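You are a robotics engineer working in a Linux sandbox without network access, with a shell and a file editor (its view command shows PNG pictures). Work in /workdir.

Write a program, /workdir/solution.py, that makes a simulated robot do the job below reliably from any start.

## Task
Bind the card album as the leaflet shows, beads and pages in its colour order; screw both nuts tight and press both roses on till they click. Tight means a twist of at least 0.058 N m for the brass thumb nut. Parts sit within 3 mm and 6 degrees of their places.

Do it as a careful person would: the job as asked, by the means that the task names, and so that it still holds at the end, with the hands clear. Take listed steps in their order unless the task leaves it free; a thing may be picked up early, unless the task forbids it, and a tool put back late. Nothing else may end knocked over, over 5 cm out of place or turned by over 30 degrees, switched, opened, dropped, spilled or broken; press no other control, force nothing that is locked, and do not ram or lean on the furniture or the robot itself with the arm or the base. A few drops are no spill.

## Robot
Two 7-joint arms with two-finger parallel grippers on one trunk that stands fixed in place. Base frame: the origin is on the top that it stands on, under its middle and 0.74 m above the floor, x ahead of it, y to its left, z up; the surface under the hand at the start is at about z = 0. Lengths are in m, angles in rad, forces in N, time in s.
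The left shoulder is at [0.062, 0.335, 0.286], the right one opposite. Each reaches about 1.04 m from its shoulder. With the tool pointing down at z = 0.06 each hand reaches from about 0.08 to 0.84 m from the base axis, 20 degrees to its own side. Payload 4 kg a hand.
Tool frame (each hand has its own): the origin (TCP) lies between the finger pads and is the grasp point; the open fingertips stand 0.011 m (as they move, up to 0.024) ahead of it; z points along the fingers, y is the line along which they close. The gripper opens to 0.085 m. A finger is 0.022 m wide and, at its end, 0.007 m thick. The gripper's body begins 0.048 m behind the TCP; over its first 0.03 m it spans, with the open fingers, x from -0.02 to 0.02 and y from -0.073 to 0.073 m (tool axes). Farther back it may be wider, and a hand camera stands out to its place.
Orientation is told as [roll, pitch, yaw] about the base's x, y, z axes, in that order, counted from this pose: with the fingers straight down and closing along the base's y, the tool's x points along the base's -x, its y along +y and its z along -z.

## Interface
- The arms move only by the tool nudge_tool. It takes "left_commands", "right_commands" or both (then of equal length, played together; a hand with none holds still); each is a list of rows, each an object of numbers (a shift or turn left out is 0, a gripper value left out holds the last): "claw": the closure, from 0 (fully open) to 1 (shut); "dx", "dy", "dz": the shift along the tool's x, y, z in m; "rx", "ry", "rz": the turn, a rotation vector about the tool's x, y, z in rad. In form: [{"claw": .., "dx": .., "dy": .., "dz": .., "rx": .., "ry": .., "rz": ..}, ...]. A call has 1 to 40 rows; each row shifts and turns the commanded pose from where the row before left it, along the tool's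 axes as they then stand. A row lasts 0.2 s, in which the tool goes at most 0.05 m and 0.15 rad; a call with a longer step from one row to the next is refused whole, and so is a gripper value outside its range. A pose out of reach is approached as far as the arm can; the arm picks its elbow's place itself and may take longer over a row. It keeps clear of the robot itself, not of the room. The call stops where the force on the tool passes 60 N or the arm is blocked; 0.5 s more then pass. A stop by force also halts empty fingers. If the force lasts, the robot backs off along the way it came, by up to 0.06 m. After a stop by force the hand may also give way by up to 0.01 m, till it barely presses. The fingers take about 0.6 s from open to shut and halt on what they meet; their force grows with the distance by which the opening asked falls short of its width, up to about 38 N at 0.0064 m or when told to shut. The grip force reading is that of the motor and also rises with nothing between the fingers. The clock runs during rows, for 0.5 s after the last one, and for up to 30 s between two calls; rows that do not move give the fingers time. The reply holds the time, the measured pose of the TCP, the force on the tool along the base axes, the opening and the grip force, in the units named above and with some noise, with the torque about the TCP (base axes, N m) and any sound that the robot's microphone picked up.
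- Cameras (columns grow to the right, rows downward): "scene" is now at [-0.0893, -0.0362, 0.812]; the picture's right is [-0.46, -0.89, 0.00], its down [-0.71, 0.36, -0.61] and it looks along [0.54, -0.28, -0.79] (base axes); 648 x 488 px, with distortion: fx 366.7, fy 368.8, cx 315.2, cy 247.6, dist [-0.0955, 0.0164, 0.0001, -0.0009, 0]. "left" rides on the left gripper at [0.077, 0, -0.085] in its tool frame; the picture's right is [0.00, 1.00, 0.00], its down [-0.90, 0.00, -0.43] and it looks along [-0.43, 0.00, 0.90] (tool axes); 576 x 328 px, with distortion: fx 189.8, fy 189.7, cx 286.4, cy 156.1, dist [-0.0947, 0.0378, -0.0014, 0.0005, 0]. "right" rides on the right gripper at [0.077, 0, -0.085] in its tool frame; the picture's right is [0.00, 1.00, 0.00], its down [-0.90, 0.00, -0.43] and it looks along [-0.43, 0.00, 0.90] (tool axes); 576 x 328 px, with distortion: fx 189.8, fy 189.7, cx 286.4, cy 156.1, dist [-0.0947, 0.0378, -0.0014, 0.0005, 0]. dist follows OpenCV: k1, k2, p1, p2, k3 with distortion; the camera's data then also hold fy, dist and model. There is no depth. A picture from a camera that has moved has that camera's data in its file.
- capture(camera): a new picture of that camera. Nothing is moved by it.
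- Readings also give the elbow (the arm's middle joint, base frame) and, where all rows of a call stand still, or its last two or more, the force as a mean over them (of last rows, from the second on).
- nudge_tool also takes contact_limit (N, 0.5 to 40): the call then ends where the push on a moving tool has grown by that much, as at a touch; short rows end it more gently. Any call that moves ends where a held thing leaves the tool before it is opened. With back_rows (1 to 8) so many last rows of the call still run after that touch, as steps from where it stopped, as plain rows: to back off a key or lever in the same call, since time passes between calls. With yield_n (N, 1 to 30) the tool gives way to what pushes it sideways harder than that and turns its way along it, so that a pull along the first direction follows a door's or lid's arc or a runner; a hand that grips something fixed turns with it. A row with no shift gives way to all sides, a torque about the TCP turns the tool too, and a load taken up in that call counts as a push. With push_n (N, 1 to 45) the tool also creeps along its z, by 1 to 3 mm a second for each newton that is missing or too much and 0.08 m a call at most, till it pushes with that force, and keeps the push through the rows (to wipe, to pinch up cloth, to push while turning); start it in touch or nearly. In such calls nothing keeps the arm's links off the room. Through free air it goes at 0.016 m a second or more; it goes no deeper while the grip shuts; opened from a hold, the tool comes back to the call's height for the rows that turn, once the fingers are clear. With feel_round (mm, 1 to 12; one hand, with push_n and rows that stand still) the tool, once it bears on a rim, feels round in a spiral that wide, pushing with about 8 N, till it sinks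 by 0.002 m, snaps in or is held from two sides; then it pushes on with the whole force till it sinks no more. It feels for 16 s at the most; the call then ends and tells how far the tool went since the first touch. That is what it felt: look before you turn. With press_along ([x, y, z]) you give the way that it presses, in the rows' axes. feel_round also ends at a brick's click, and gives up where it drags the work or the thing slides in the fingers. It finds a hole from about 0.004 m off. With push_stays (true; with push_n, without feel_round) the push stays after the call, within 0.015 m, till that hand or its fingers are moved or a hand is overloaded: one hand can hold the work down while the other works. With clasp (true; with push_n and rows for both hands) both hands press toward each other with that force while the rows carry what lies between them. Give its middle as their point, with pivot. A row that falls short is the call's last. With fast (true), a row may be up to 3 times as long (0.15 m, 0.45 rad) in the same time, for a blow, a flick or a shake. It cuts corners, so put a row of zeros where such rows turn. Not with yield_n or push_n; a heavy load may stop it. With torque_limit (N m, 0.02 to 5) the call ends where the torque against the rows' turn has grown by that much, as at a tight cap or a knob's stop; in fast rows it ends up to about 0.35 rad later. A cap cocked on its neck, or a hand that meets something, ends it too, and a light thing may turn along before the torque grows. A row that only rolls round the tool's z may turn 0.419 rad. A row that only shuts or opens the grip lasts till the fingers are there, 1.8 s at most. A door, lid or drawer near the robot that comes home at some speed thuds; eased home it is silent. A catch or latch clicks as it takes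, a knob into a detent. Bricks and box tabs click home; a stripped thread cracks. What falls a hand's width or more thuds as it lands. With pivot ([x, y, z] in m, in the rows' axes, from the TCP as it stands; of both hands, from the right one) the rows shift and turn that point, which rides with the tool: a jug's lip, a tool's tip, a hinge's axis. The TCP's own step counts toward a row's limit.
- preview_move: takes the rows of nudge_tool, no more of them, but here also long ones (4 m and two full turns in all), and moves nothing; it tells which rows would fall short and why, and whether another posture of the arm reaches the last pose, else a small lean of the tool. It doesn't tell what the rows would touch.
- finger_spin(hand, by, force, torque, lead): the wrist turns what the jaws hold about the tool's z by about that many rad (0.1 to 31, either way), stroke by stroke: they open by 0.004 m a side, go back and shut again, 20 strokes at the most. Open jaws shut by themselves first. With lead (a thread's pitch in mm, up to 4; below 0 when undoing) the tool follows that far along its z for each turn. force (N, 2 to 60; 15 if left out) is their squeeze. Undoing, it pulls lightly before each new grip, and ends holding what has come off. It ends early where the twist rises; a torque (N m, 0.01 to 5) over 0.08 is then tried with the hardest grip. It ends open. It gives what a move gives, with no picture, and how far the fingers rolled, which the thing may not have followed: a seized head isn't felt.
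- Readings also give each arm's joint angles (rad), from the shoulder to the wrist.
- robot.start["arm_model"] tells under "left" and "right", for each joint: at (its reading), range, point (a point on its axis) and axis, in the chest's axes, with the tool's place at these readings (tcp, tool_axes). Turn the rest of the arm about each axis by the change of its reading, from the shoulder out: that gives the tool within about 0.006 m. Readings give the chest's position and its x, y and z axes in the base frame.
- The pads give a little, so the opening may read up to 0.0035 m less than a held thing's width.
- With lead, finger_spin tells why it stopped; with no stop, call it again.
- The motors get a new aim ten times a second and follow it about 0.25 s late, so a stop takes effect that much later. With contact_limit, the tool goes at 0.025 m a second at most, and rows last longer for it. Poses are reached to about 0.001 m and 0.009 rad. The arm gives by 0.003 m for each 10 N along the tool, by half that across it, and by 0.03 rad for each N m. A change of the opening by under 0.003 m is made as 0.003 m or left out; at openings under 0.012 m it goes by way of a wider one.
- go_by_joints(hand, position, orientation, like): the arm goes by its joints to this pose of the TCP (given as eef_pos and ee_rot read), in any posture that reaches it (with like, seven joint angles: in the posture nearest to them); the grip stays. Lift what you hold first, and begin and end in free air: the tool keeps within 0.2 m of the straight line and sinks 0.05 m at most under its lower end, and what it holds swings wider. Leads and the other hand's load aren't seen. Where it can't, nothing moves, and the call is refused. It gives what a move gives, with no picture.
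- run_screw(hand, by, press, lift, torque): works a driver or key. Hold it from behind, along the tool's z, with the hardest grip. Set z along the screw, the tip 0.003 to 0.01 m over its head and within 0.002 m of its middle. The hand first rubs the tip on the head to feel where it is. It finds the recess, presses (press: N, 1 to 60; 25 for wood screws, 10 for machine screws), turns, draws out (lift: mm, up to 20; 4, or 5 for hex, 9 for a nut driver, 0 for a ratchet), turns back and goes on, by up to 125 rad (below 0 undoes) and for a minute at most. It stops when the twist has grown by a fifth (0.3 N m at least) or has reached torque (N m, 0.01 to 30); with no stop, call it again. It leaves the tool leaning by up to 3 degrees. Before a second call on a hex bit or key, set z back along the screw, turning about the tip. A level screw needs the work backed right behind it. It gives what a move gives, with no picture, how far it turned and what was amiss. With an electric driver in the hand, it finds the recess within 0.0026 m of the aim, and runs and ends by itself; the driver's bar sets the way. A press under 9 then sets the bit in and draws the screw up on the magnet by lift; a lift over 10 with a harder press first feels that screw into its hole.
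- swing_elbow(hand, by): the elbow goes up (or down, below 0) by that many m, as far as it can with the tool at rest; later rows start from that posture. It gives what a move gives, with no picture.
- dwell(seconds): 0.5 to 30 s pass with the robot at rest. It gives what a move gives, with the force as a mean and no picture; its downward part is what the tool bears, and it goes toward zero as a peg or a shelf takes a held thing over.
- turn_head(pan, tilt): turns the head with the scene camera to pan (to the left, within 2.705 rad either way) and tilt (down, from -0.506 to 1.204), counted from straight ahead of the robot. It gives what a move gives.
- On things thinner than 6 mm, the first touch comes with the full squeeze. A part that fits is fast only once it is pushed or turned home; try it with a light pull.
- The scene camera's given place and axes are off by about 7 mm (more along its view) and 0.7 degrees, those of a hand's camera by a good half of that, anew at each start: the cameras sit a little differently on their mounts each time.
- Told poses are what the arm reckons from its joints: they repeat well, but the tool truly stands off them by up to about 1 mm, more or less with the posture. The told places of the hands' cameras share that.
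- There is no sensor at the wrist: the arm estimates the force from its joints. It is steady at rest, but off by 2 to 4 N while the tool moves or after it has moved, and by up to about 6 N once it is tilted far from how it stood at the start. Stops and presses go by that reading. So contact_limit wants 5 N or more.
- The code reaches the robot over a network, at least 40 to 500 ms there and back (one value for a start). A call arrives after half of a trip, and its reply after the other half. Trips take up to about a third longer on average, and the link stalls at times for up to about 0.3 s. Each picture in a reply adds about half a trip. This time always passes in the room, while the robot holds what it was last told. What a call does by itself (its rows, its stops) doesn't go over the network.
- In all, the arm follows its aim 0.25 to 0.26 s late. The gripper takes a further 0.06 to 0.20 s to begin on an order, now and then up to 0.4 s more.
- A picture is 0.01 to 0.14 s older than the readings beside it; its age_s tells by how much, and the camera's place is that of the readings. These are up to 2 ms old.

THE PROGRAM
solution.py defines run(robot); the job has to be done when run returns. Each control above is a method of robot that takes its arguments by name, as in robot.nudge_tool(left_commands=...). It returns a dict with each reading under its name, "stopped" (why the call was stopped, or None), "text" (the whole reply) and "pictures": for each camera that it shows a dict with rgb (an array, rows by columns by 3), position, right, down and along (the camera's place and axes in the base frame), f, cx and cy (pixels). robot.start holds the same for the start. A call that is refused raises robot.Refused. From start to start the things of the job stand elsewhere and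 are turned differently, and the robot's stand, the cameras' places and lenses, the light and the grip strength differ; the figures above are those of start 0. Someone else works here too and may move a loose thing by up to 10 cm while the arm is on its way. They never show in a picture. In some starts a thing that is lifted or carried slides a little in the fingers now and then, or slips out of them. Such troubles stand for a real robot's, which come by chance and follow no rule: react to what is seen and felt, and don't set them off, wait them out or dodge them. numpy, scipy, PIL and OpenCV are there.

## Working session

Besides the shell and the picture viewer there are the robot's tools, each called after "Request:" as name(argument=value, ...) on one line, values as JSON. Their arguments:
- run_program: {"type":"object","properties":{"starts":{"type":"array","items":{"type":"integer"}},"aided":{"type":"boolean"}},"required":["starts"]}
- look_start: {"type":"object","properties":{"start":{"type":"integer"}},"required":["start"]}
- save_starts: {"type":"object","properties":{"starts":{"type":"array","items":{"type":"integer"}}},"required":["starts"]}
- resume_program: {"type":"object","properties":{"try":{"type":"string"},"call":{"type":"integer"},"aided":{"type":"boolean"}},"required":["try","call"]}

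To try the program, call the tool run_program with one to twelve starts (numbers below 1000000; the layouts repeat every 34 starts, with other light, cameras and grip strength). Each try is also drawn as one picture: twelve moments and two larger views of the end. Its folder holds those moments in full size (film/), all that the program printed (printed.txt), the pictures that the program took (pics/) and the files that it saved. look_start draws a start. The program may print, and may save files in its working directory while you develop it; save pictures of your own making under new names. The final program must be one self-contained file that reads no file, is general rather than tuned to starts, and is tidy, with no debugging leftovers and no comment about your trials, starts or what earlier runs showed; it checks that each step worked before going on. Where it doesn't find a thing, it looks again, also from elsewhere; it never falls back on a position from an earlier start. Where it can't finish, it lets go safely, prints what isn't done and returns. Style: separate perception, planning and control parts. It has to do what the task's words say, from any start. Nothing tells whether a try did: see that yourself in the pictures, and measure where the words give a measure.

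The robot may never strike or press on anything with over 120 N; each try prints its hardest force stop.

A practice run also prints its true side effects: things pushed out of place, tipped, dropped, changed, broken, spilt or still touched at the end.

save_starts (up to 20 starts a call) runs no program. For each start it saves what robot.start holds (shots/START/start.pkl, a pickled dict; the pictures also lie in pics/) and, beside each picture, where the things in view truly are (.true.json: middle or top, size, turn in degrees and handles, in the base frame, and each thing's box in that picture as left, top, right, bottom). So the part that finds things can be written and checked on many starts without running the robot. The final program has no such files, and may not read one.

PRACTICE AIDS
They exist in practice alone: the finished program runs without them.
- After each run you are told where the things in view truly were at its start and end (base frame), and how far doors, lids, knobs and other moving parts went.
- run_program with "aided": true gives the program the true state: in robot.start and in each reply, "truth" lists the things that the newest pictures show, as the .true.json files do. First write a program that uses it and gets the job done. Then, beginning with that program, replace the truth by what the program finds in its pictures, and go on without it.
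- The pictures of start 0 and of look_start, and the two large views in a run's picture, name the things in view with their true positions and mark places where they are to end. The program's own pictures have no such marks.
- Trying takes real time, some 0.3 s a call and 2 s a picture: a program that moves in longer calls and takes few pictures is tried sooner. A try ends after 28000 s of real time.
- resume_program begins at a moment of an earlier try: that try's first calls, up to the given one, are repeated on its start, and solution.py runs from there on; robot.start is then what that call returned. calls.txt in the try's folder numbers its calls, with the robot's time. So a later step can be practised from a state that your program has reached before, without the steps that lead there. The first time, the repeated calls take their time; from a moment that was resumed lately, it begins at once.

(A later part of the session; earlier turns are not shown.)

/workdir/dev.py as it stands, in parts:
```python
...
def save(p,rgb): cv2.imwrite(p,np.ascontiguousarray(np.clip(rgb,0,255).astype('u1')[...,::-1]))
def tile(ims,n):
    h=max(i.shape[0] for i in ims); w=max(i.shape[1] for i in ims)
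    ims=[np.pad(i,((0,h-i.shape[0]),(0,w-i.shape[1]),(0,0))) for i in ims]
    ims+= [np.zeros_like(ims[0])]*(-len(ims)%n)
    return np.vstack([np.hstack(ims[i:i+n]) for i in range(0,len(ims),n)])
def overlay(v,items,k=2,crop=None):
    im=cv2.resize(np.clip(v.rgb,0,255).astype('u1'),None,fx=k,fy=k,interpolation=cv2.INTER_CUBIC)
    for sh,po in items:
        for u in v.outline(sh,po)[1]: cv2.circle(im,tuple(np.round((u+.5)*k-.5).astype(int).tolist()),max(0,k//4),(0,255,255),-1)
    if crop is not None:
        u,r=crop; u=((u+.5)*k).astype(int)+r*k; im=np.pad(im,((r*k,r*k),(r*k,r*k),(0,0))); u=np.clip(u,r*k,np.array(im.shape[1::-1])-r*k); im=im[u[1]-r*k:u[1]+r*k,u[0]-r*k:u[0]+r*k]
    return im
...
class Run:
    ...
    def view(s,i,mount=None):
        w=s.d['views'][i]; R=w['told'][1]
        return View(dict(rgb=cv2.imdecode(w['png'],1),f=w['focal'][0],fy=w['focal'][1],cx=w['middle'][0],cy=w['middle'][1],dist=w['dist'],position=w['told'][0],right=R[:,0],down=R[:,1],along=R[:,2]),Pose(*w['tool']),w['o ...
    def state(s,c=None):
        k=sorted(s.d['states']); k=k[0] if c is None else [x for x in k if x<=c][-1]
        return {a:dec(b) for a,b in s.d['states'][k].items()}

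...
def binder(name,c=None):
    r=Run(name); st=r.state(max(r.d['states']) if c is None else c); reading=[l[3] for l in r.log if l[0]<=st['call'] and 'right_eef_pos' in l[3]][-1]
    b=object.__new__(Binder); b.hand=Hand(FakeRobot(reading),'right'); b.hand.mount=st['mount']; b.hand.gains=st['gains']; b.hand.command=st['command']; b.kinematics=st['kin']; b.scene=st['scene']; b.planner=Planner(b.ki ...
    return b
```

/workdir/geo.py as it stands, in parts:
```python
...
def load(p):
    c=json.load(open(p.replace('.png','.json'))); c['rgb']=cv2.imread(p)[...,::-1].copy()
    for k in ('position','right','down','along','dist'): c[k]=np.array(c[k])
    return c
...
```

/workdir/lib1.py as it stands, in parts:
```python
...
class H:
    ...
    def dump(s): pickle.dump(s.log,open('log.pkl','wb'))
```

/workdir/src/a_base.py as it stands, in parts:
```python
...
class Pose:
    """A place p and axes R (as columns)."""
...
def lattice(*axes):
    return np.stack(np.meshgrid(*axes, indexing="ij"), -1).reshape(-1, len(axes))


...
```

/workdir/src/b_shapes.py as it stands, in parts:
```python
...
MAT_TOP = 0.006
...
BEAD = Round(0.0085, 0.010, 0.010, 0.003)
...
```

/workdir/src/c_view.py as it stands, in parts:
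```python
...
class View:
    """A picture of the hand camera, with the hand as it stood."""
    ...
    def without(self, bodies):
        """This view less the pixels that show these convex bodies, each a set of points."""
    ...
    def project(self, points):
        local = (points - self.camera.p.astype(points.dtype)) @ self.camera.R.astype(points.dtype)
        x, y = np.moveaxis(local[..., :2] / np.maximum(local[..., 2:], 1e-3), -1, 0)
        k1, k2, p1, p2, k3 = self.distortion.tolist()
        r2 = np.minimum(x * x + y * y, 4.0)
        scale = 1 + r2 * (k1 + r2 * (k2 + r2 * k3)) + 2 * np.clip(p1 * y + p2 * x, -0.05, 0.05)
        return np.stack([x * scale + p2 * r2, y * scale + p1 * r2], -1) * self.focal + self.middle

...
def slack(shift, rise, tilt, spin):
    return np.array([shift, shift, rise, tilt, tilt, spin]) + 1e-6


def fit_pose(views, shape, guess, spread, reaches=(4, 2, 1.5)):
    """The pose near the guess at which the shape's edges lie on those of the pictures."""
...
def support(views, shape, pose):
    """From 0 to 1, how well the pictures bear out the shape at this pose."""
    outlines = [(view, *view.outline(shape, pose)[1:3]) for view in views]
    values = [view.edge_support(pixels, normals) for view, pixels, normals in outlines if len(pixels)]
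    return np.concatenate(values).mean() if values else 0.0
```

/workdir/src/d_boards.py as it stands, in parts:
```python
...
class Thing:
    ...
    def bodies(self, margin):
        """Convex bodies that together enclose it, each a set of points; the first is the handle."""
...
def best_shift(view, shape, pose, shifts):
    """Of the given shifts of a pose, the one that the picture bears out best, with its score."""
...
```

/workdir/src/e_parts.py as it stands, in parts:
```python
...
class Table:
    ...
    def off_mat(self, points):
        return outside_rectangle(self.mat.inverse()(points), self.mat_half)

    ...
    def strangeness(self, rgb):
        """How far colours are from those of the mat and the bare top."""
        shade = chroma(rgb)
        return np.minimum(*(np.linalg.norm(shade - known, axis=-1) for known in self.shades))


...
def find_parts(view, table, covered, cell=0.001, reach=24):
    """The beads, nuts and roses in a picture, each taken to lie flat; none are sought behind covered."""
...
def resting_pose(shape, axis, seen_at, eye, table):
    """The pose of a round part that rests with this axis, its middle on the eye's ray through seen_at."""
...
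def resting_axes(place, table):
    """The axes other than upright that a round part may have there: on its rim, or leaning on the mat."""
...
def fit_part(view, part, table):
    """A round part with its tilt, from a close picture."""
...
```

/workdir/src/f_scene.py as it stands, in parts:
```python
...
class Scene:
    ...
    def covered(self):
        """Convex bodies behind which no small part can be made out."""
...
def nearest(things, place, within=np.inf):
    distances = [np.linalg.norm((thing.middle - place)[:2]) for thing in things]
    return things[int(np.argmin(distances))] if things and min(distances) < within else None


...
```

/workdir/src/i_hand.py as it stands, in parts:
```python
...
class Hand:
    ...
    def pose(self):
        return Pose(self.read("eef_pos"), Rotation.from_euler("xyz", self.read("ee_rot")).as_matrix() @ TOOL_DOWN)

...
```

View /workdir/o.png

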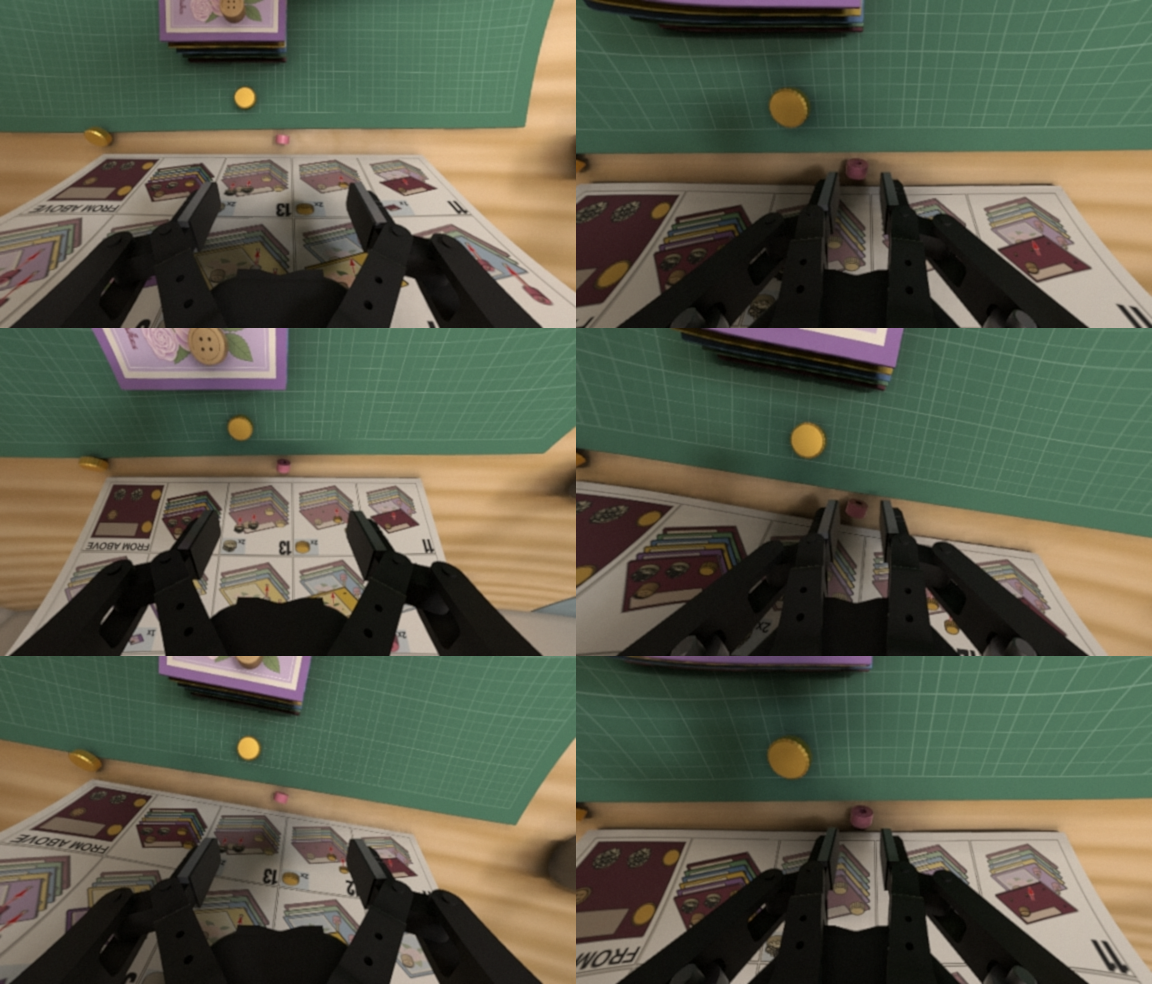

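```bash
cd /workdir && ls shots | head -50 | tr '\n' ' '; python - <<'E'
import json,glob
for s in (31,):
    for f in glob.glob(f'/workdir/shots/{s}/pics/*.true.json'):
        d=json.load(open(f))
        L=d if isinstance(d,list) else d.get('things',d)
        for t in (L if isinstance(L,list) else L.values()):
            if 'pink' in json.dumps(t): print(f[-22:],json.dumps(t)[:260])
E
cat src/b_shapes.py | head -90; cat src/c_view.py
```

```text
0 1 10 11 12 13 14 15 16 17 18 19 2 20 21 22 23 24 25 26 27 28 29 3 30 31 32 33 34 35 36 4 5 6 68 69 7 70 8 9 

# ======================================================================================
# The things of the job and the gripper (metres; a thing's origin is its underside's middle)
# ======================================================================================

MAT_TOP = 0.006
BOARD_HALF = np.array([0.0625, 0.06])  # the spine lies at -x
POSTS = np.array([[-0.05, -0.036, 0.0], [-0.05, 0.036, 0.0]])
POST_TOP, POST_RADIUS, POST_TIP_RADIUS, THREAD_LENGTH = 0.077, 0.0025, 0.0016, 0.008
HOLE_RADIUS = 0.0035
BUTTON = np.array([0.0364, 0.012, 0.0])
BUTTON_RADIUS, BUTTON_HEIGHT = 0.011, 0.010
STUDS = np.array([[-0.0044, -0.0354, 0.0], [0.0365, -0.0354, 0.0]])
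STUD_RADIUS, STUD_HEIGHT = 0.0023, 0.0067


def circle_edges(radius, centre, count=24):
    """The points of a level circle, and their tangents."""
    return ring(radius, centre, count), np.cross(Z, ring(1.0, count=count))


def rectangle_edges(x0, x1, y0, y1, z, spacing=0.006):
    corners = corners_of(x0, x1, y0, y1, z)
    sides = [np.linspace(start, end, int(np.linalg.norm(end - start) / spacing) + 2)[1:-1]
             for start, end in zip(corners, np.roll(corners, -1, 0))]
    return joined([(side, np.tile(unit(side[-1] - side[0]), (len(side), 1))) for side in sides])


def facing(edges, eye):
    """How squarely the wall under each edge point faces the eye, as a cosine."""
    points, tangents = edges
    return (unit(eye - points) * np.cross(tangents, Z)).sum(1)


def only(edges, chosen):
    return edges[0][chosen], edges[1][chosen]


def flank_edges(radius, centre, heights, eye):
    """The two straight silhouette lines of an upright cylinder."""
    toward = (eye - centre)[:2]
    distance = np.linalg.norm(toward)
    if distance < 1.5 * radius:
        return np.zeros((0, 3)), np.zeros((0, 3))
    angles = np.arctan2(toward[1], toward[0]) + np.array([-1, 1]) * np.arccos(radius / distance)
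    angle, height = lattice(angles, heights).T
    points = np.c_[radius * np.cos(angle), radius * np.sin(angle), height] + centre
    return points, np.tile(Z, (len(points), 1))


def joined(edges):
    return tuple(np.vstack(part) for part in zip(*edges))


@dataclass(frozen=True)
class Board:
    """A page or cover, with a light inlay and a button to hold it by."""

    height: float
    inlay: tuple
    punched: bool = True

    def edges(self, eye):
        (x, y), top = BOARD_HALF, self.height
        rim = rectangle_edges(-x, x, -y, y, top)
        button = circle_edges(BUTTON_RADIUS, BUTTON + top * Z)
        button[0][facing(button, eye) < 0, 2] += BUTTON_HEIGHT
        holes = [circle_edges(HOLE_RADIUS, centre + top * Z, 12) for centre in POSTS if self.punched]
        return joined([only(rim, facing(rim, eye) < 0.2), rectangle_edges(*self.inlay, top), button, *holes])


@dataclass(frozen=True)
class Round:
    """A bead, nut or rose; its flank runs from its foot to its shoulder."""

    radius: float
    shoulder: float
    height: float
    bore: float = 0.0
    foot: float = 0.0

    def edges(self, eye):
        edges = [flank_edges(self.radius, np.zeros(3), np.linspace(self.foot, self.shoulder, 6)[1:-1], eye)]
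        for level, face_seen in ((self.shoulder, eye[2] > self.shoulder), (self.foot, eye[2] < self.foot)):
            rim = circle_edges(self.radius, level * Z, 32)
            edges.append(only(rim, face_seen | (facing(rim, eye) > 0.15)))
            if face_seen and self.bore:
                edges.append(circle_edges(self.bore, level * Z, 16))
        return joined(edges)


# ======================================================================================
# Perception: pictures and edge fits
# ======================================================================================

EDGE_CONTRAST = 10.0  # grey levels a pixel from which an edge counts in full
SHADES = {"mat": (-0.34, -0.22), "wood": (0.18, -0.30), "paper": (0.05, -0.17), "cover": (0.55, 0.09),
          "green page": (-0.20, -0.28), "blue page": (-0.19, 0.19), "yellow page": (0.17, -0.76),
          "purple page": (0.31, 0.33)}


def chroma(rgb):
    """Red and blue against green, which shadows hardly change."""
    logs = np.log(rgb + 6)
    return logs[..., ::2] - logs[..., 1:2]


def colour_gains(views):
    """The factors that take the colour cast out of pictures that show much of the green mat."""
    shades = np.vstack([chroma(view.rgb[(view.clear > 0) & (view.rgb[..., 1] > 35)][::7]) for view in views])
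    red, blue = SHADES["mat"] - np.median(shades[(shades[:, 0] < -0.05) & (shades[:, 1] < 0.15)], 0)
    return np.exp([red, 0.0, blue]).astype(np.float32)


class View:
    """A picture of the hand camera, with the hand as it stood."""

    def __init__(self, picture, tool, opening, mount, gains):
        self.rgb = picture["rgb"].astype(np.float32) * gains
        self.focal = np.array([picture["f"], picture.get("fy", picture["f"])])
        self.middle = np.array([picture["cx"], picture["cy"]])
        self.distortion = np.array(picture.get("dist", np.zeros(5)), float)
        axes = np.column_stack([picture[name] for name in ("right", "down", "along")])
        self.told = Pose(np.array(picture["position"]), axes)
        self.remount(mount)
        self.tool = tool
        smooth = cv2.GaussianBlur(self.rgb, (0, 0), 0.6)
        du, dv = (cv2.Sobel(smooth, cv2.CV_32F, *order, scale=0.125) for order in ((1, 0), (0, 1)))
        self.structure = np.dstack([(du * du).sum(2), (du * dv).sum(2), (dv * dv).sum(2)])
        self.clear = np.ones(self.rgb.shape[:2], np.uint8)
        self.clear = self.without([tool(lattice(*np.linspace(low - 0.001, high + 0.001, 4).T))
                                   for low, high in finger_boxes(opening)]).clear

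    def remount(self, mount):
        """Corrects the told place of the camera by a shift and turn in its own axes."""
        self.camera = self.told @ Pose(mount[:3], turn(mount[3:]))

    def without(self, bodies):
        """This view less the pixels that show these convex bodies, each a set of points."""
        view = copy.copy(self)
        view.clear = self.clear.copy()
        for points in bodies:
            pixels = np.clip(self.project(points), -3000, 3000)
            cv2.fillConvexPoly(view.clear, cv2.convexHull(np.round(pixels).astype(np.int32)), 0)
        return view

    def project(self, points):
        local = (points - self.camera.p.astype(points.dtype)) @ self.camera.R.astype(points.dtype)
        x, y = np.moveaxis(local[..., :2] / np.maximum(local[..., 2:], 1e-3), -1, 0)
        k1, k2, p1, p2, k3 = self.distortion.tolist()
        r2 = np.minimum(x * x + y * y, 4.0)
        scale = 1 + r2 * (k1 + r2 * (k2 + r2 * k3)) + 2 * np.clip(p1 * y + p2 * x, -0.05, 0.05)
        return np.stack([x * scale + p2 * r2, y * scale + p1 * r2], -1) * self.focal + self.middle

    def sample(self, image, pixels):
        flat = pixels.reshape(-1, pixels.shape[-2], 2).astype(np.float32)
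        values = cv2.remap(image, flat, None, cv2.INTER_LINEAR)
        return values.reshape(pixels.shape[:-1] + image.shape[2:])

    def sees(self, points):
        return self.sample(self.clear, self.project(points)) > 0

    def colours(self, points):
        return self.sample(self.rgb, self.project(points))

    def outline(self, shape, pose):
        """The edges of a shape that are in view: its own points, their pixels and normals."""
        points, tangents = shape.edges(pose.inverse()(self.camera.p))
        pixels = self.project(pose(points))
        along = unit(self.project(pose(points + 1e-4 * tangents)) - pixels + 1e-9)
        seen = self.sample(self.clear, pixels) > 0
        return points[seen], pixels[seen], along[seen] @ [[0, -1], [1, 0]], seen.mean()

    def edge_support(self, pixels, normals):
        """From 0 to 1, how plainly the picture has an edge across each normal."""
        uu, uv, vv = np.moveaxis(self.sample(self.structure, pixels), -1, 0)
        a, b = np.moveaxis(normals, -1, 0)
        across = np.maximum(uu * a * a + 2 * uv * a * b + vv * b * b, 0)
        strength = np.sqrt(across)
        return strength / np.hypot(strength, EDGE_CONTRAST) * (across / (uu + vv + 1e-3)) ** 2

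    def nearest_edges(self, pixels, normals, reach):
        """The offset of the best edge along each normal, and a weight for it."""
        steps = np.arange(-reach - 1, reach + 1.01, 0.5)
        profile = self.sample(self.rgb, pixels[:, None] + steps[:, None] * normals[:, None])
        slope = np.linalg.norm(profile[:, 2:] - profile[:, :-2], axis=2)
        before, here, after = slope[:, :-2], slope[:, 1:-1], slope[:, 2:]
        steps = steps[2:-2]
        peaks = here * (here >= before) * (here > after)
        best = (np.sqrt(peaks) * np.exp(-0.5 * (steps / reach) ** 2)).argmax(1)
        before, here, after, peak = (a[np.arange(len(best)), best] for a in (before, here, after, peaks))
        refinement = 0.25 * (before - after) / np.minimum(before - 2 * here + after, -1e-3)
        return steps[best] + np.clip(refinement, -0.25, 0.25), peak / np.hypot(peak, 2 * EDGE_CONTRAST)


class EdgeMatch:
    """The edges of a shape at a pose, each paired with the nearest one in a picture."""

    def __init__(self, view, shape, pose, reach):
        self.view, self.tolerance = view, 0.4 * reach
        self.points, pixels, self.normals, _ = view.outline(shape, pose)
        offsets, self.weights = view.nearest_edges(pixels, self.normals, reach) if len(pixels) else ([], [])
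        self.targets = pixels + np.reshape(offsets, (-1, 1)) * self.normals

    def misfit(self, pose):
        """The distances between the pairs, and weights that fade for stray edges."""
        error = ((self.view.project(pose(self.points)) - self.targets) * self.normals).sum(1) / self.tolerance
        return np.array([error, self.weights / (1 + error**2) ** 2])


def solve(residuals, spread, start):
    """Gauss-Newton steps from start, for unknowns expected within their spread of zero."""
    x, nudges = start.copy(), 1e-3 * np.diag(spread)
    for _ in range(4):
        error, weight = residuals(x)
        slopes = np.array([residuals(x + nudge)[0] - error for nudge in nudges]) * 1e3
        step = np.linalg.solve((slopes * weight) @ slopes.T + np.eye(len(x)),
                               (slopes * weight) @ error + x / spread)
        x -= step * spread
    return x


def slack(shift, rise, tilt, spin):
    return np.array([shift, shift, rise, tilt, tilt, spin]) + 1e-6


def fit_pose(views, shape, guess, spread, reaches=(4, 2, 1.5)):
    """The pose near the guess at which the shape's edges lie on those of the pictures."""
    step = np.zeros(6)
    for reach in reaches:
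        matches = [EdgeMatch(view, shape, guess.adjusted(step), reach) for view in views]
        step = solve(lambda x: np.hstack([match.misfit(guess.adjusted(x)) for match in matches]), spread, step)
    return guess.adjusted(step)


def support(views, shape, pose):
    """From 0 to 1, how well the pictures bear out the shape at this pose."""
    outlines = [(view, *view.outline(shape, pose)[1:3]) for view in views]
    values = [view.edge_support(pixels, normals) for view, pixels, normals in outlines if len(pixels)]
    return np.concatenate(values).mean() if values else 0.0
```

```bash
cd /workdir && ls shots/31 shots/31/pics; python - <<'E'
import json,glob
f=glob.glob('/workdir/shots/31/**/*scene*.true.json',recursive=True)
print(f); d=json.load(open(f[0])); print(str(d)[:500])
for g in glob.glob('/workdir/shots/31/**/*.true.json',recursive=True):
    d=json.load(open(g)); L=d if isinstance(d,list) else [v for v in d.values() if isinstance(v,list)][0]
    for t in L:
        if 'bead' in str(t) and abs(t.get('middle',t.get('top',[0,9,0]))[1])<0.04: print(t)
E
cat > t11.py <<'E'
from dev import *
r=Run('020_start439'); b=binder('020_start439',345); T=b.scene.table
print(T.mat.p,T.mat.yaw,T.mat_half,b.scene.leaflet.p)
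ims=[]
P=np.array([.4295,-.014,.006])
for i in (85,86,94,95,99,100,124,125):
    v=r.view(i); parts=find_parts(v,T,b.scene.covered()); t=nearest(parts,P,.02)
    it=[]
    if t:
        t.kind='pink bead'; f=fit_part(v,t,T); print(i,t.middle,f.middle,f.pose.R[:,2],f.score,T.off_mat(f.middle)); it=[(BEAD,f.pose)]
    u=v.project(P[None])[0]
    ims+= [overlay(v,[],8,(u,18)),overlay(v,it,8,(u,18))]
save('o.png',tile(ims,4))
E
python t11.py
```

```text
shots/31:
pics
start.pkl

shots/31/pics:
000_left.json
000_left.png
000_left.true.json
000_right.json
000_right.png
000_right.true.json
000_scene.json
000_scene.png
000_scene.true.json
['/workdir/shots/31/pics/000_scene.true.json']
{'time_s': 0.0, 'things': [{'name': 'album back cover', 'centre': [0.485, -0.165, 0.044], 'size': [0.125, 0.12, 0.077], 'yaw': 89.0, 'tilt': 0, 'foot_top_z': [0.006, 0.083], 'box': [334, 173, 383, 221]}, {'name': 'spacer bead', 'centre': [0.431, -0.011, 0.008], 'size': [0.017, 0.017, 0.01], 'yaw': 173.0, 'tilt': 90, 'foot_top_z': [-0.003, 0.019]}, {'name': 'spacer bead', 'centre': [0.782, -0.361, 0.011], 'size': [0.017, 0.017, 0.01], 'yaw': -42.0, 'tilt': 0, 'foot_top_z': [0.006, 0.016], 'box': 
[ 0.4707 -0.2034  0.    ] 0.011177694891604481 [0.3502 0.179 ] [0.4597 0.0116 0.    ]
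85 [ 0.43   -0.0113  0.005 ] [ 0.4283 -0.0144  0.005 ] [-0. -0.  1.] 0.48958168767989946 0.010469980755726
86 [ 0.4305 -0.012   0.005 ] [ 0.4303 -0.0156  0.0101] [-0.0143  0.9023  0.4308] 0.5755666154931914 0.009244726820532206
94 [ 0.4304 -0.0121  0.005 ] [ 0.4292 -0.0187  0.0096] [-0.0017  0.8478  0.5303] 0.622697991710131 0.006218748519924322
95 [ 0.4313 -0.0116  0.005 ] [ 0.4306 -0.012   0.005 ] [ 0. -0.  1.] 0.4120878027429322 0.012826640214691154
99 [ 0.4301 -0.0115  0.005 ] [ 0.4309 -0.0116  0.005 ] [-0.  0.  1.] 0.47529842847567383 0.013293934490001935
100 [ 0.4306 -0.013   0.005 ] [ 0.4305 -0.0113  0.0086] [-0.0111  0.9998  0.0192] 0.5632505329560398 0.0135422374901904
124 [ 0.4306 -0.0117  0.005 ] [ 0.4314 -0.0102  0.0077] [ 0.0099 -0.9882 -0.153 ] 0.572582140706098 0.014619595312176548
125 [ 0.4306 -0.0128  0.005 ] [ 0.4302 -0.0112  0.0085] [ 0.0112 -0.9999 -0.0046] 0.5890479079172891 0.01364149499200809
```

View /workdir/o.png

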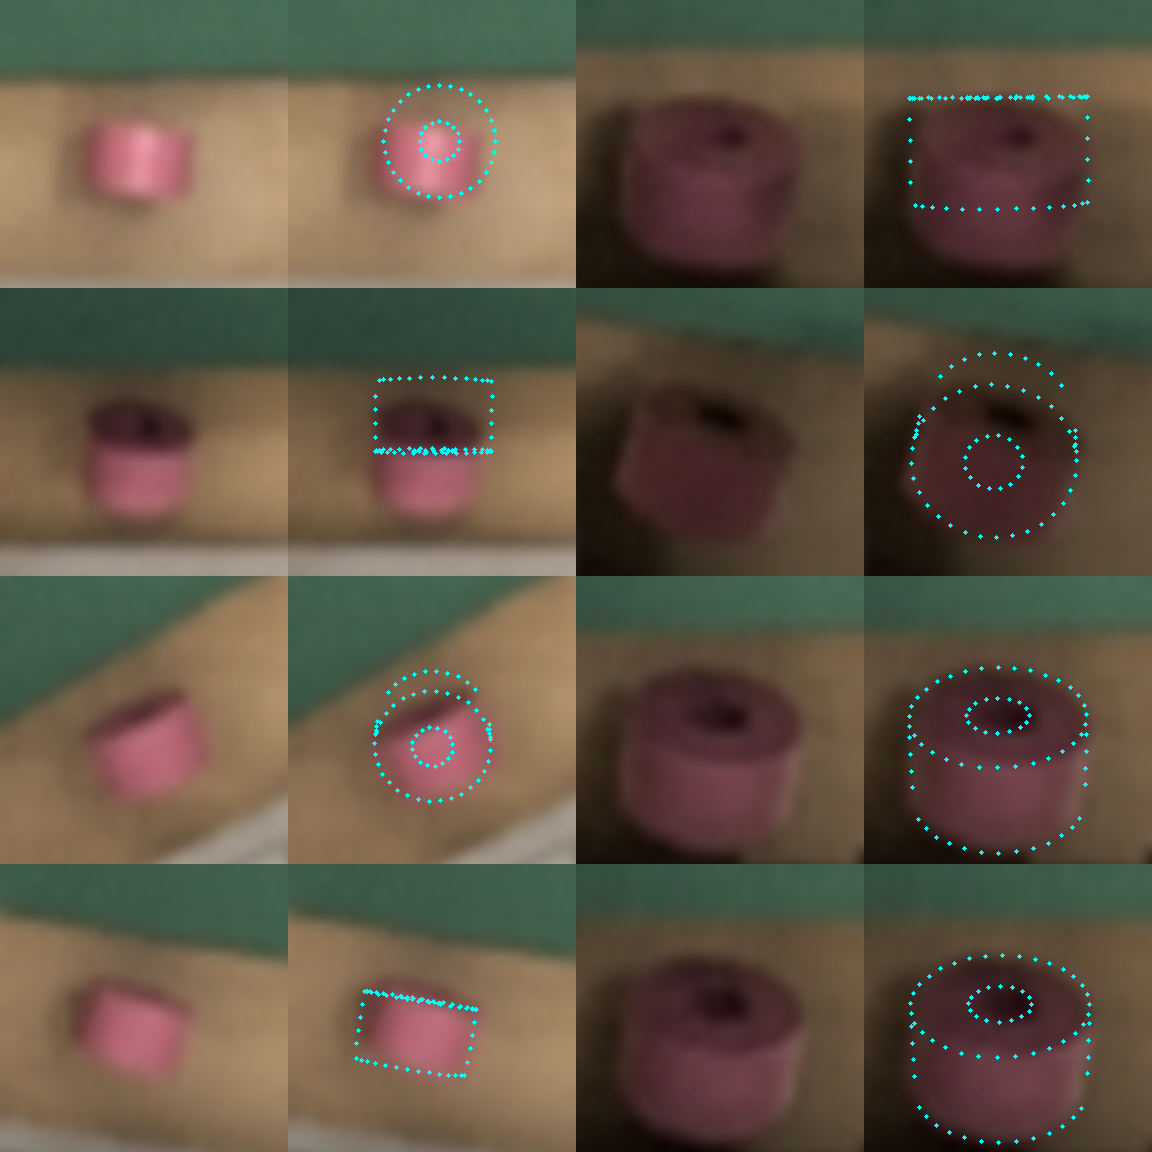

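```bash
cd /workdir && sed -n 90,153p src/b_shapes.py; grep -n "def best_shift" -A14 src/*.py; grep -n "class GroundMap" -A40 src/d_boards.py; ls runs | cut -c1-3 | uniq -c; du -sh runs
```

```text
        return joined(edges)


@dataclass(frozen=True)
class Posts:
    """The back cover's posts with their tapered tips; so much of them is bare."""

    bare: float

    def edges(self, eye):
        edges = []
        for place in POSTS:
            shoulder = circle_edges(POST_RADIUS, place + (POST_TOP - 0.002) * Z, 12)
            edges += [circle_edges(POST_TIP_RADIUS, place + POST_TOP * Z, 16),
                      only(shoulder, np.abs(facing(shoulder, eye)) < 0.25),
                      flank_edges(POST_RADIUS, place, POST_TOP - np.linspace(0.003, self.bare, 8), eye)]
        return joined(edges)


@dataclass(frozen=True)
class Stud:
    """The ball head of the stud that stands at this place."""

    foot: np.ndarray

    def edges(self, eye):
        centre = self.foot + (STUD_HEIGHT - STUD_RADIUS) * Z
        outline = Pose(centre, turn_onto(Z, unit(eye - centre)))
        points, tangents = circle_edges(STUD_RADIUS, np.zeros(3))
        return outline(points), tangents @ outline.R.T


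PAGE = Board(0.0025, (-0.0271, 0.0554, -0.0533, 0.0533))
BACK_COVER = Board(0.0045, (-0.0292, 0.0576, -0.0545, 0.0545), punched=False)
FRONT_COVER = Board(0.0035, (-0.0292, 0.0576, 0.0288, 0.0554))
BEAD = Round(0.0085, 0.010, 0.010, 0.003)
NUT = Round(0.0125, 0.012, 0.013, foot=0.0038)
ROSE = Round(0.0135, 0.0085, 0.016)
KNOB = Round(BUTTON_RADIUS, BUTTON_HEIGHT, BUTTON_HEIGHT)
SHAPES = {"back cover": BACK_COVER, "front cover": FRONT_COVER, "nut": NUT, "rose": ROSE,
          "pink bead": BEAD, "white bead": BEAD,
          "green page": PAGE, "blue page": PAGE, "yellow page": PAGE, "purple page": PAGE}


def fingertip(opening):
    """How far the fingertips stand ahead of the TCP."""
    return np.sqrt(0.057**2 - (opening / 2 - 0.006) ** 2) - 0.033


def finger_boxes(opening):
    """The fingers, their links and the palm as boxes in the tool frame: a low and a high corner each."""
    tip, side = fingertip(opening), opening / 2
    finger = [[[-0.011, side, tip - 0.038], [0.011, side + 0.007, tip]],
              [[-0.008, side, tip - 0.05], [0.008, side + 0.013, tip - 0.009]],
              [[-0.016, side, tip - 0.07], [0.016, side + 0.033, tip - 0.043]],
              [[-0.02, 0.007, -0.1], [0.02, side / 4 + 0.062, tip - 0.068]]]
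    mirrored = np.sort(np.array(finger) * [1, -1, 1], axis=1)
    return np.concatenate([finger, mirrored, [[[-0.03, -0.04, -0.1], [0.03, 0.04, -0.056]]]])


CAMERA_IN_TOOL = np.array([0.077, 0.0, -0.085])
WRIST_BOXES = np.array([[[-0.04, -0.045, -0.16], [0.04, 0.045, -0.075]],
                        [[-0.048, -0.048, -0.36], [0.048, 0.048, -0.16]],
                        [[0.03, -0.065, -0.13], [0.1, 0.065, -0.075]]])
src/d_boards.py:102:def best_shift(view, shape, pose, shifts):
src/d_boards.py-103-    """Of the given shifts of a pose, the one that the picture bears out best, with its score."""
src/d_boards.py-104-    points, _, normals, share = view.outline(shape, pose)
src/d_boards.py-105-    if share < 0.4:
src/d_boards.py-106-        return 0.0, pose
src/d_boards.py-107-    scores = view.edge_support(view.project(pose(points) + shifts[:, None]), normals).mean(1)
src/d_boards.py-108-    return scores.max(), pose.shifted(shifts[scores.argmax()])
src/d_boards.py-109-
src/d_boards.py-110-
src/d_boards.py-111-def boards_by_margin(view, pose):
src/d_boards.py-112-    """Which boards have a margin of the colour seen at this pose."""
src/d_boards.py-113-    points = pose(lattice(np.linspace(-0.058, -0.036, 4), np.linspace(-0.054, 0.054, 16), [PAGE.height]))
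src/d_boards.py-114-    seen = view.sees(points)
src/d_boards.py-115-    if seen.sum() < 8:
src/d_boards.py-116-        return []
46:class GroundMap:
47-    """A picture laid out flat on a level plane; rows run along x, columns along y."""
48-
49-    def __init__(self, view, height, cell, steepest=1.0):
50-        camera = view.camera.p
51-        radius = (camera[2] - height) * np.tan(steepest)
52-        low, high = np.clip([camera[:2] - radius, camera[:2] + radius], *WORK_AREA)
53-        xs, ys = (np.arange(a, max(b, a + 2 * cell), cell) for a, b in zip(low, high))
54-        self.eye, self.cell = camera, cell
55-        self.points = lattice(xs, ys, [height]).reshape(len(xs), len(ys), 3).astype(np.float32)
56-        pixels = view.project(self.points)
57-        self.rgb = view.sample(view.rgb, pixels)
58-        self.seen = (view.sample(view.clear, pixels) > 0) & (
59-            np.linalg.norm(self.points[..., :2] - camera[:2], axis=-1) < radius)
60-
61-    def behind(self, bodies):
62-        """The mask of the cells in which these convex bodies, each a set of points, would show."""
63-        mask = np.zeros(self.seen.shape, np.uint8)
64-        origin = self.points[0, 0]
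65-        for points in bodies:
66-            rays = points - self.eye
67-            flat = self.eye + rays * (origin[2] - self.eye[2]) / np.minimum(rays[:, 2:], -0.01)
68-            cells = np.round((flat - origin)[:, [1, 0]] / self.cell).astype(np.int32)
69-            cv2.fillConvexPoly(mask, cv2.convexHull(cells), 1)
70-        return mask > 0
71-
72-
73-def peaks(score, least, apart):
74-    """The indices of the local maxima over a least score, the best first."""
75-    found = np.argwhere((score >= cv2.dilate(score, np.ones((apart, apart)))) & (score > least))
76-    return [tuple(index) for index in found[np.argsort(-score[tuple(found.T)])]]
77-
78-
79-def square_candidates(view, height, cell=0.002):
80-    """Level poses, up to quarter turns, at which edges form a square of a board's size."""
81-    ground = GroundMap(view, height, cell, steepest=1.15)
82-    dx, dy = (cv2.Sobel(ground.rgb, cv2.CV_32F, *order, scale=0.125) for order in ((0, 1), (1, 0)))
83-    seen = cv2.erode(ground.seen.astype(np.uint8), np.ones((3, 3)), borderValue=0) > 0
84-    energy = (dx * dx + dy * dy).sum(2) + 1e-3
85-    half, size = BOARD_HALF.mean() / cell, int(np.linalg.norm(BOARD_HALF) / cell) + 2
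86-    yaws = np.radians(np.arange(0, 90, 3))
      1 002
      1 004
      2 005
      6 006
      2 007
     12 008
      1 009
      1 010
      2 011
      1 012
      1 013
     12 014
      6 015
     12 016
     12 017
     12 018
     12 019
     12 020
3.4G	runs
```

```bash
cd /workdir && cat > mkparts.py <<'E'
from dev import *
import re
def truth(L):
    T={}
    for g in glob.glob(f'/workdir/shots/{L}/pics/*.true.json'):
        for t in json.load(open(g))['things']:
            if 'centre' in t: T[(t['name'],tuple(t['centre']))]=t
    return list(T.values())
out=[]
names={'spacer bead':BEAD}
for d in sorted(glob.glob('runs/0*')):
    n=d.split('/')[1]
    if int(n[:3])<12 or not os.path.exists(d+'/dev.pkl'): continue
    try: r=Run(n); st=r.state(); T=st['scene'].table; T.shades
    except Exception as e: continue
    tr=truth(int(n.split('start')[1])%34); k=0
    for l in open(d+'/notes.txt'):
        m=re.match(r'c(\d+) p(\d+) t\d+ examined (pink bead|white bead|nut|rose) \[(.*?)\]',l)
        if not m or int(m[2])<0: continue
        p=np.array(m[4].split(),float); kind=m[3]
        c=[t for t in tr if kind.split()[-1] in t['name'] and np.linalg.norm(np.array(t['centre'][:2])-p[:2])<.016]
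        if not c: continue
        try: sc=r.state(int(m[1]))['scene']
        except Exception: sc=st['scene']
        c=c[0]
        if c['tilt']==0 and T.off_mat(p)<-0.02 and np.random.rand()>.15: continue
        v=r.view(int(m[2])); t=nearest(find_parts(v,T,sc.covered()),np.array(c['centre']),.015)
        if t is None: continue
        out.append(dict(run=n,i=int(m[2]),w=r.d['views'][int(m[2])],mount=r.mount,gains=r.gains,T=enc(T),kind=kind,p=t.pose.p,true=c)); k+=1
    print(n,k,flush=True)
pickle.dump(out,open('parts.pkl','wb')); print(len(out))
E
time python mkparts.py | tail -n 70 | tr '\n' ';'
```

```text
012_start117 1;013_start117 1;014_start200 1;014_start201 0;014_start202 0;014_start203 5;014_start204 4;014_start205 6;014_start206 2;014_start207 1;014_start208 4;014_start209 1;014_start210 2;014_start211 2;015_start1 0;015_start13 0;015_start5 0;015_start6 0;015_start8 0;015_start9 0;016_start0 0;016_start1 0;016_start10 0;016_start12 0;016_start14 0;016_start16 0;016_start17 0;016_start20 0;016_start23 0;016_start24 0;016_start7 0;016_start9 0;018_start311 1;018_start317 3;018_start319 1;018_start320 0;018_start324 3;018_start325 3;018_start327 1;018_start328 1;018_start332 4;018_start333 1;018_start334 1;018_start335 1;019_start342 5;019_start345 1;019_start351 4;019_start353 3;019_start358 3;019_start359 5;019_start361 3;019_start362 3;019_start366 5;019_start367 2;019_start368 4;019_start369 2;020_start411 2;020_start412 7;020_start420 5;020_start422 3;020_start423 2;020_start428 6;020_start430 4;020_start433 5;020_start438 3;020_start439 10;020_start440 2;020_start441 5;144;
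real	0m17.828s
user	0m16.540s
sys	0m1.514s
```

```bash
cd /workdir && cat > t12.py <<'E'
from dev import *
D=pickle.load(open('parts.pkl','rb'))
def mk(d):
    w=d['w']; R=w['told'][1]
    return View(dict(rgb=cv2.imdecode(w['png'],1),f=w['focal'][0],fy=w['focal'][1],cx=w['middle'][0],cy=w['middle'][1],dist=w['dist'],position=w['told'][0],right=R[:,0],down=R[:,1],along=R[:,2]),Pose(*w['tool']),w['opening'],d['mount'],d['gains'])
def ev(fn,show=True,name='o.png'):
    bad=[];ims=[];E=[]
    for k,d in enumerate(D):
        v=mk(d); T=dec(d['T']); f=fn(v,Thing(d['kind'],Pose(d['p'])),T); t=d['true']
        tt=min(t['tilt'],180-t['tilt']); de=np.degrees(f.pose.tilt)-tt; e=(f.middle-t['centre'])*1e3
        E.append([abs(de),np.linalg.norm(e[:2]),tt])
        if abs(de)>12 or np.linalg.norm(e[:2])>3:
            bad.append(k)
            if show: print(k,d['run'],d['i'],d['kind'],'true',tt,'err',round(de),e.round(1),round(f.score,2),round(T.off_mat(f.middle)*1e3))
            u=v.project(np.array([t['centre']]))[0]; ims.append(overlay(v,[(f.shape,f.pose)],5,(u,24)))
    E=np.array(E); print(len(D),'bad',len(bad),'tipped',(E[:,2]>3).sum(),'median',np.median(E[:,:2],0),'p90',np.percentile(E[:,:2],90,axis=0))
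    if ims: save(name,tile(ims[:25],5))
if __name__=='__main__': ev(fit_part)
E
time python t12.py
```

```text
11 014_start204 83 pink bead true 0 err 0 [-2.9 13.1 -0. ] 0.91 -38
29 014_start211 58 white bead true 90 err -17 [-1.  -0.6  1.4] 0.8 15
33 018_start317 18 pink bead true 26 err -26 [-0.6 -1.4 -3. ] 0.85 9
35 018_start324 12 pink bead true 90 err -17 [0.5 1.  1.4] 0.68 13
53 019_start342 79 pink bead true 90 err -17 [-2.7  1.   1.5] 0.66 14
57 019_start351 65 white bead true 0 err 0 [13.9 -3.7  0. ] 0.91 -38
59 019_start351 84 pink bead true 26 err -26 [-0.4 -1.6 -3. ] 0.82 9
65 019_start358 105 pink bead true 90 err -18 [1.4 1.2 1.6] 0.68 13
98 020_start412 104 pink bead true 43 err -43 [ 8.9 -9.8 -4. ] 0.9 15
122 020_start433 75 pink bead true 26 err -26 [ 0.8  2.  -3. ] 0.75 10
131 020_start439 85 pink bead true 90 err -90 [-2.7 -3.4 -3. ] 0.49 10
132 020_start439 94 pink bead true 90 err -32 [-1.8 -7.7  1.6] 0.62 6
133 020_start439 99 pink bead true 90 err -90 [-0.1 -0.6 -3. ] 0.48 13
134 020_start439 109 pink bead true 90 err -30 [-1.4 -7.4  1.5] 0.62 6
135 020_start439 114 pink bead true 90 err -18 [-4.2 -8.6  1.5] 0.52 5
139 020_start441 15 pink bead true 35 err -18 [ 1.2  1.2 -2. ] 0.72 5
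144 bad 16 tipped 28 median [0.    0.787] p90 [10.7626  1.7358]
real	0m11.944s
user	0m11.797s
sys	0m0.412s
```

View /workdir/o.png

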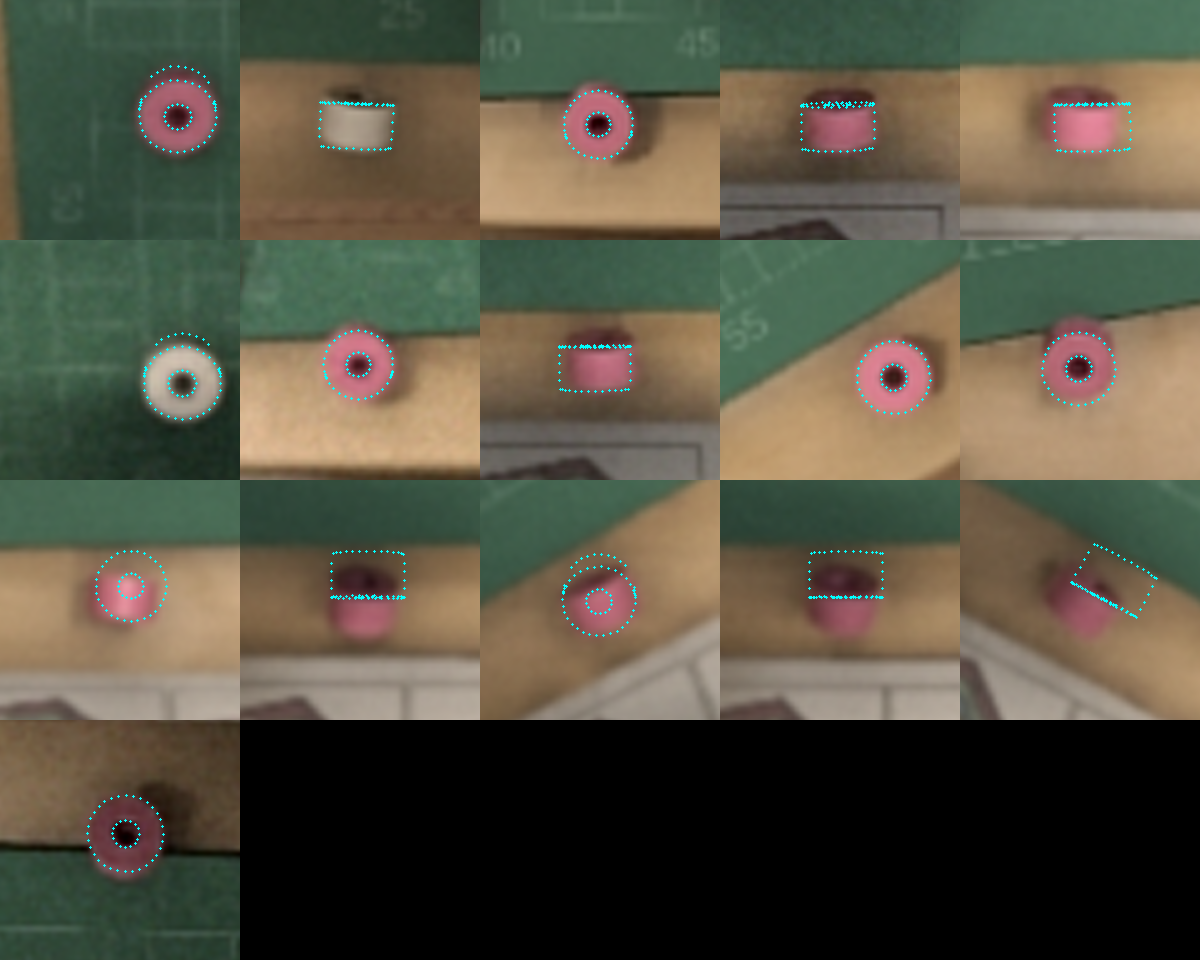

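```bash
cd /workdir && grep -n "class Thing" -A42 src/d_boards.py && cat > t13.py <<'E'
from t12 import *
def make(W,N=3,bonus=0.08):
  def fit_part2(view, part, table):
    shape, shifts = part.shape, lattice(*[np.linspace(-0.0045, 0.0045, 9)] * 2, [0.0])
    def silhouette(pose, margin=0.0):
        return view.clear > view.without(Thing(part.kind,pose).bodies(margin)).clear
    patch = silhouette(part.pose, 0.006) & (table.strangeness(view.rgb) > 0.15)
    def overlap(pose):
        own = silhouette(pose)
        return (own & patch).sum() / max(1, (own | patch).sum())
    upright, *tipped = [best_shift(view, shape, resting_pose(shape, axis, part.middle, view.camera.p, table), shifts)
                        for axis in [Z] + resting_axes(part.middle, table)]
    fits = []
    for _, pose in [upright] + sorted(tipped, key=lambda guess: -guess[0]-W*overlap(guess[1]))[:N]:
        pose = fit_pose([view], shape, pose, slack(0.003, 0.0003, 0.1 * (pose is not upright[1]), 0), (2.5, 1.5))
        fits.append(Thing(part.kind, pose, support([view], shape, pose)+W*overlap(pose)))
    def credit(fit):
        if fit.pose.tilt > 0.01:
            return fit.score
        in_the_mat = fit.pose.p[2] < MAT_TOP / 2 and table.off_mat(fit.middle) < shape.radius - 0.002
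        return fit.score + (-0.3 if in_the_mat else bonus)
    return max(fits, key=credit)
  return fit_part2
if __name__=='__main__':
  for W,N in ((.5,3),(1,3),(2,3),(1,5)): print(W,N); ev(make(W,N),W==1 and N==5)
E
time python t13.py
```

```text
11:class Thing:
12-    kind: str
13-    pose: Pose
14-    score: float = 1.0
15-
16-    @property
17-    def shape(self):
18-        return SHAPES[self.kind]
19-
20-    @property
21-    def handle(self):
22-        """The round piece that the fingers take, and its pose."""
23-        if isinstance(self.shape, Round):
24-            return self.shape, self.pose
25-        return KNOB, self.pose @ Pose(BUTTON + self.shape.height * Z)
26-
27-    @property
28-    def middle(self):
29-        return self.pose(Z * self.shape.height / 2)
30-
31-    def bodies(self, margin):
32-        """Convex bodies that together enclose it, each a set of points; the first is the handle."""
33-        if isinstance(self.shape, Round):
34-            return [self.pose(prism(np.zeros(3), self.shape.radius + margin, self.shape.height))]
35-        top, tiles = self.shape.height, 1 if self.pose.tilt < 0.03 else 8
36-        xs, ys = (np.linspace(-half, half, tiles + 1) for half in BOARD_HALF + margin)
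37-        bodies = [prism(BUTTON, BUTTON_RADIUS + margin, top + BUTTON_HEIGHT)]
38-        bodies += [lattice(xs[i:i + 2], ys[j:j + 2], [0, top]) for i in range(tiles) for j in range(tiles)]
39-        if self.kind == "back cover":
40-            bodies += [prism(post, POST_RADIUS + margin, POST_TOP) for post in POSTS]
41-        if self.kind == "front cover":
42-            bodies += [prism(stud, STUD_RADIUS + margin, top + STUD_HEIGHT) for stud in STUDS]
43-        return [self.pose(body) for body in bodies]
44-
45-
46-class GroundMap:
47-    """A picture laid out flat on a level plane; rows run along x, columns along y."""
48-
49-    def __init__(self, view, height, cell, steepest=1.0):
50-        camera = view.camera.p
51-        radius = (camera[2] - height) * np.tan(steepest)
52-        low, high = np.clip([camera[:2] - radius, camera[:2] + radius], *WORK_AREA)
53-        xs, ys = (np.arange(a, max(b, a + 2 * cell), cell) for a, b in zip(low, high))
0.5 3
144 bad 12 tipped 28 median [0.     0.7444] p90 [3.6347 1.5003]
1 3
144 bad 12 tipped 28 median [0.     0.7444] p90 [3.2633 1.4808]
2 3
144 bad 11 tipped 28 median [0.    0.741] p90 [3.3549 1.4245]
1 5
11 014_start204 83 pink bead true 0 err 0 [-2.9 13.1 -0. ] 1.68 -38
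22 014_start208 58 white bead true 90 err -90 [-0.8  1.3 -3. ] 1.2 11
29 014_start211 58 white bead true 90 err -17 [-1.  -0.6  1.4] 1.51 15
33 018_start317 18 pink bead true 26 err -26 [-0.6 -1.4 -3. ] 1.53 9
53 019_start342 79 pink bead true 90 err -36 [ 0.7 -0.8  1.9] 1.24 12
57 019_start351 65 white bead true 0 err 0 [13.9 -3.7  0. ] 1.71 -38
59 019_start351 84 pink bead true 26 err -26 [-0.4 -1.6 -3. ] 1.5 9
76 019_start362 85 white bead true 0 err 17 [ 0.6  2.2 -4. ] 1.71 -4
95 020_start412 72 white bead true 90 err -57 [-0.8  0.1  1.1] 1.31 11
98 020_start412 104 pink bead true 43 err -43 [ 8.9 -9.8 -4. ] 1.68 15
118 020_start430 84 white bead true 0 err 30 [-0.3  3.  -1.8] 1.59 -3
131 020_start439 85 pink bead true 90 err -71 [-0.4  0.5 -1.1] 1.18 14
133 020_start439 99 pink bead true 90 err -90 [-0.1 -0.6 -3. ] 1.15 13
144 bad 13 tipped 28 median [0.     0.7444] p90 [6.5755 1.4808]
real	0m59.150s
user	0m58.761s
sys	0m0.763s
```

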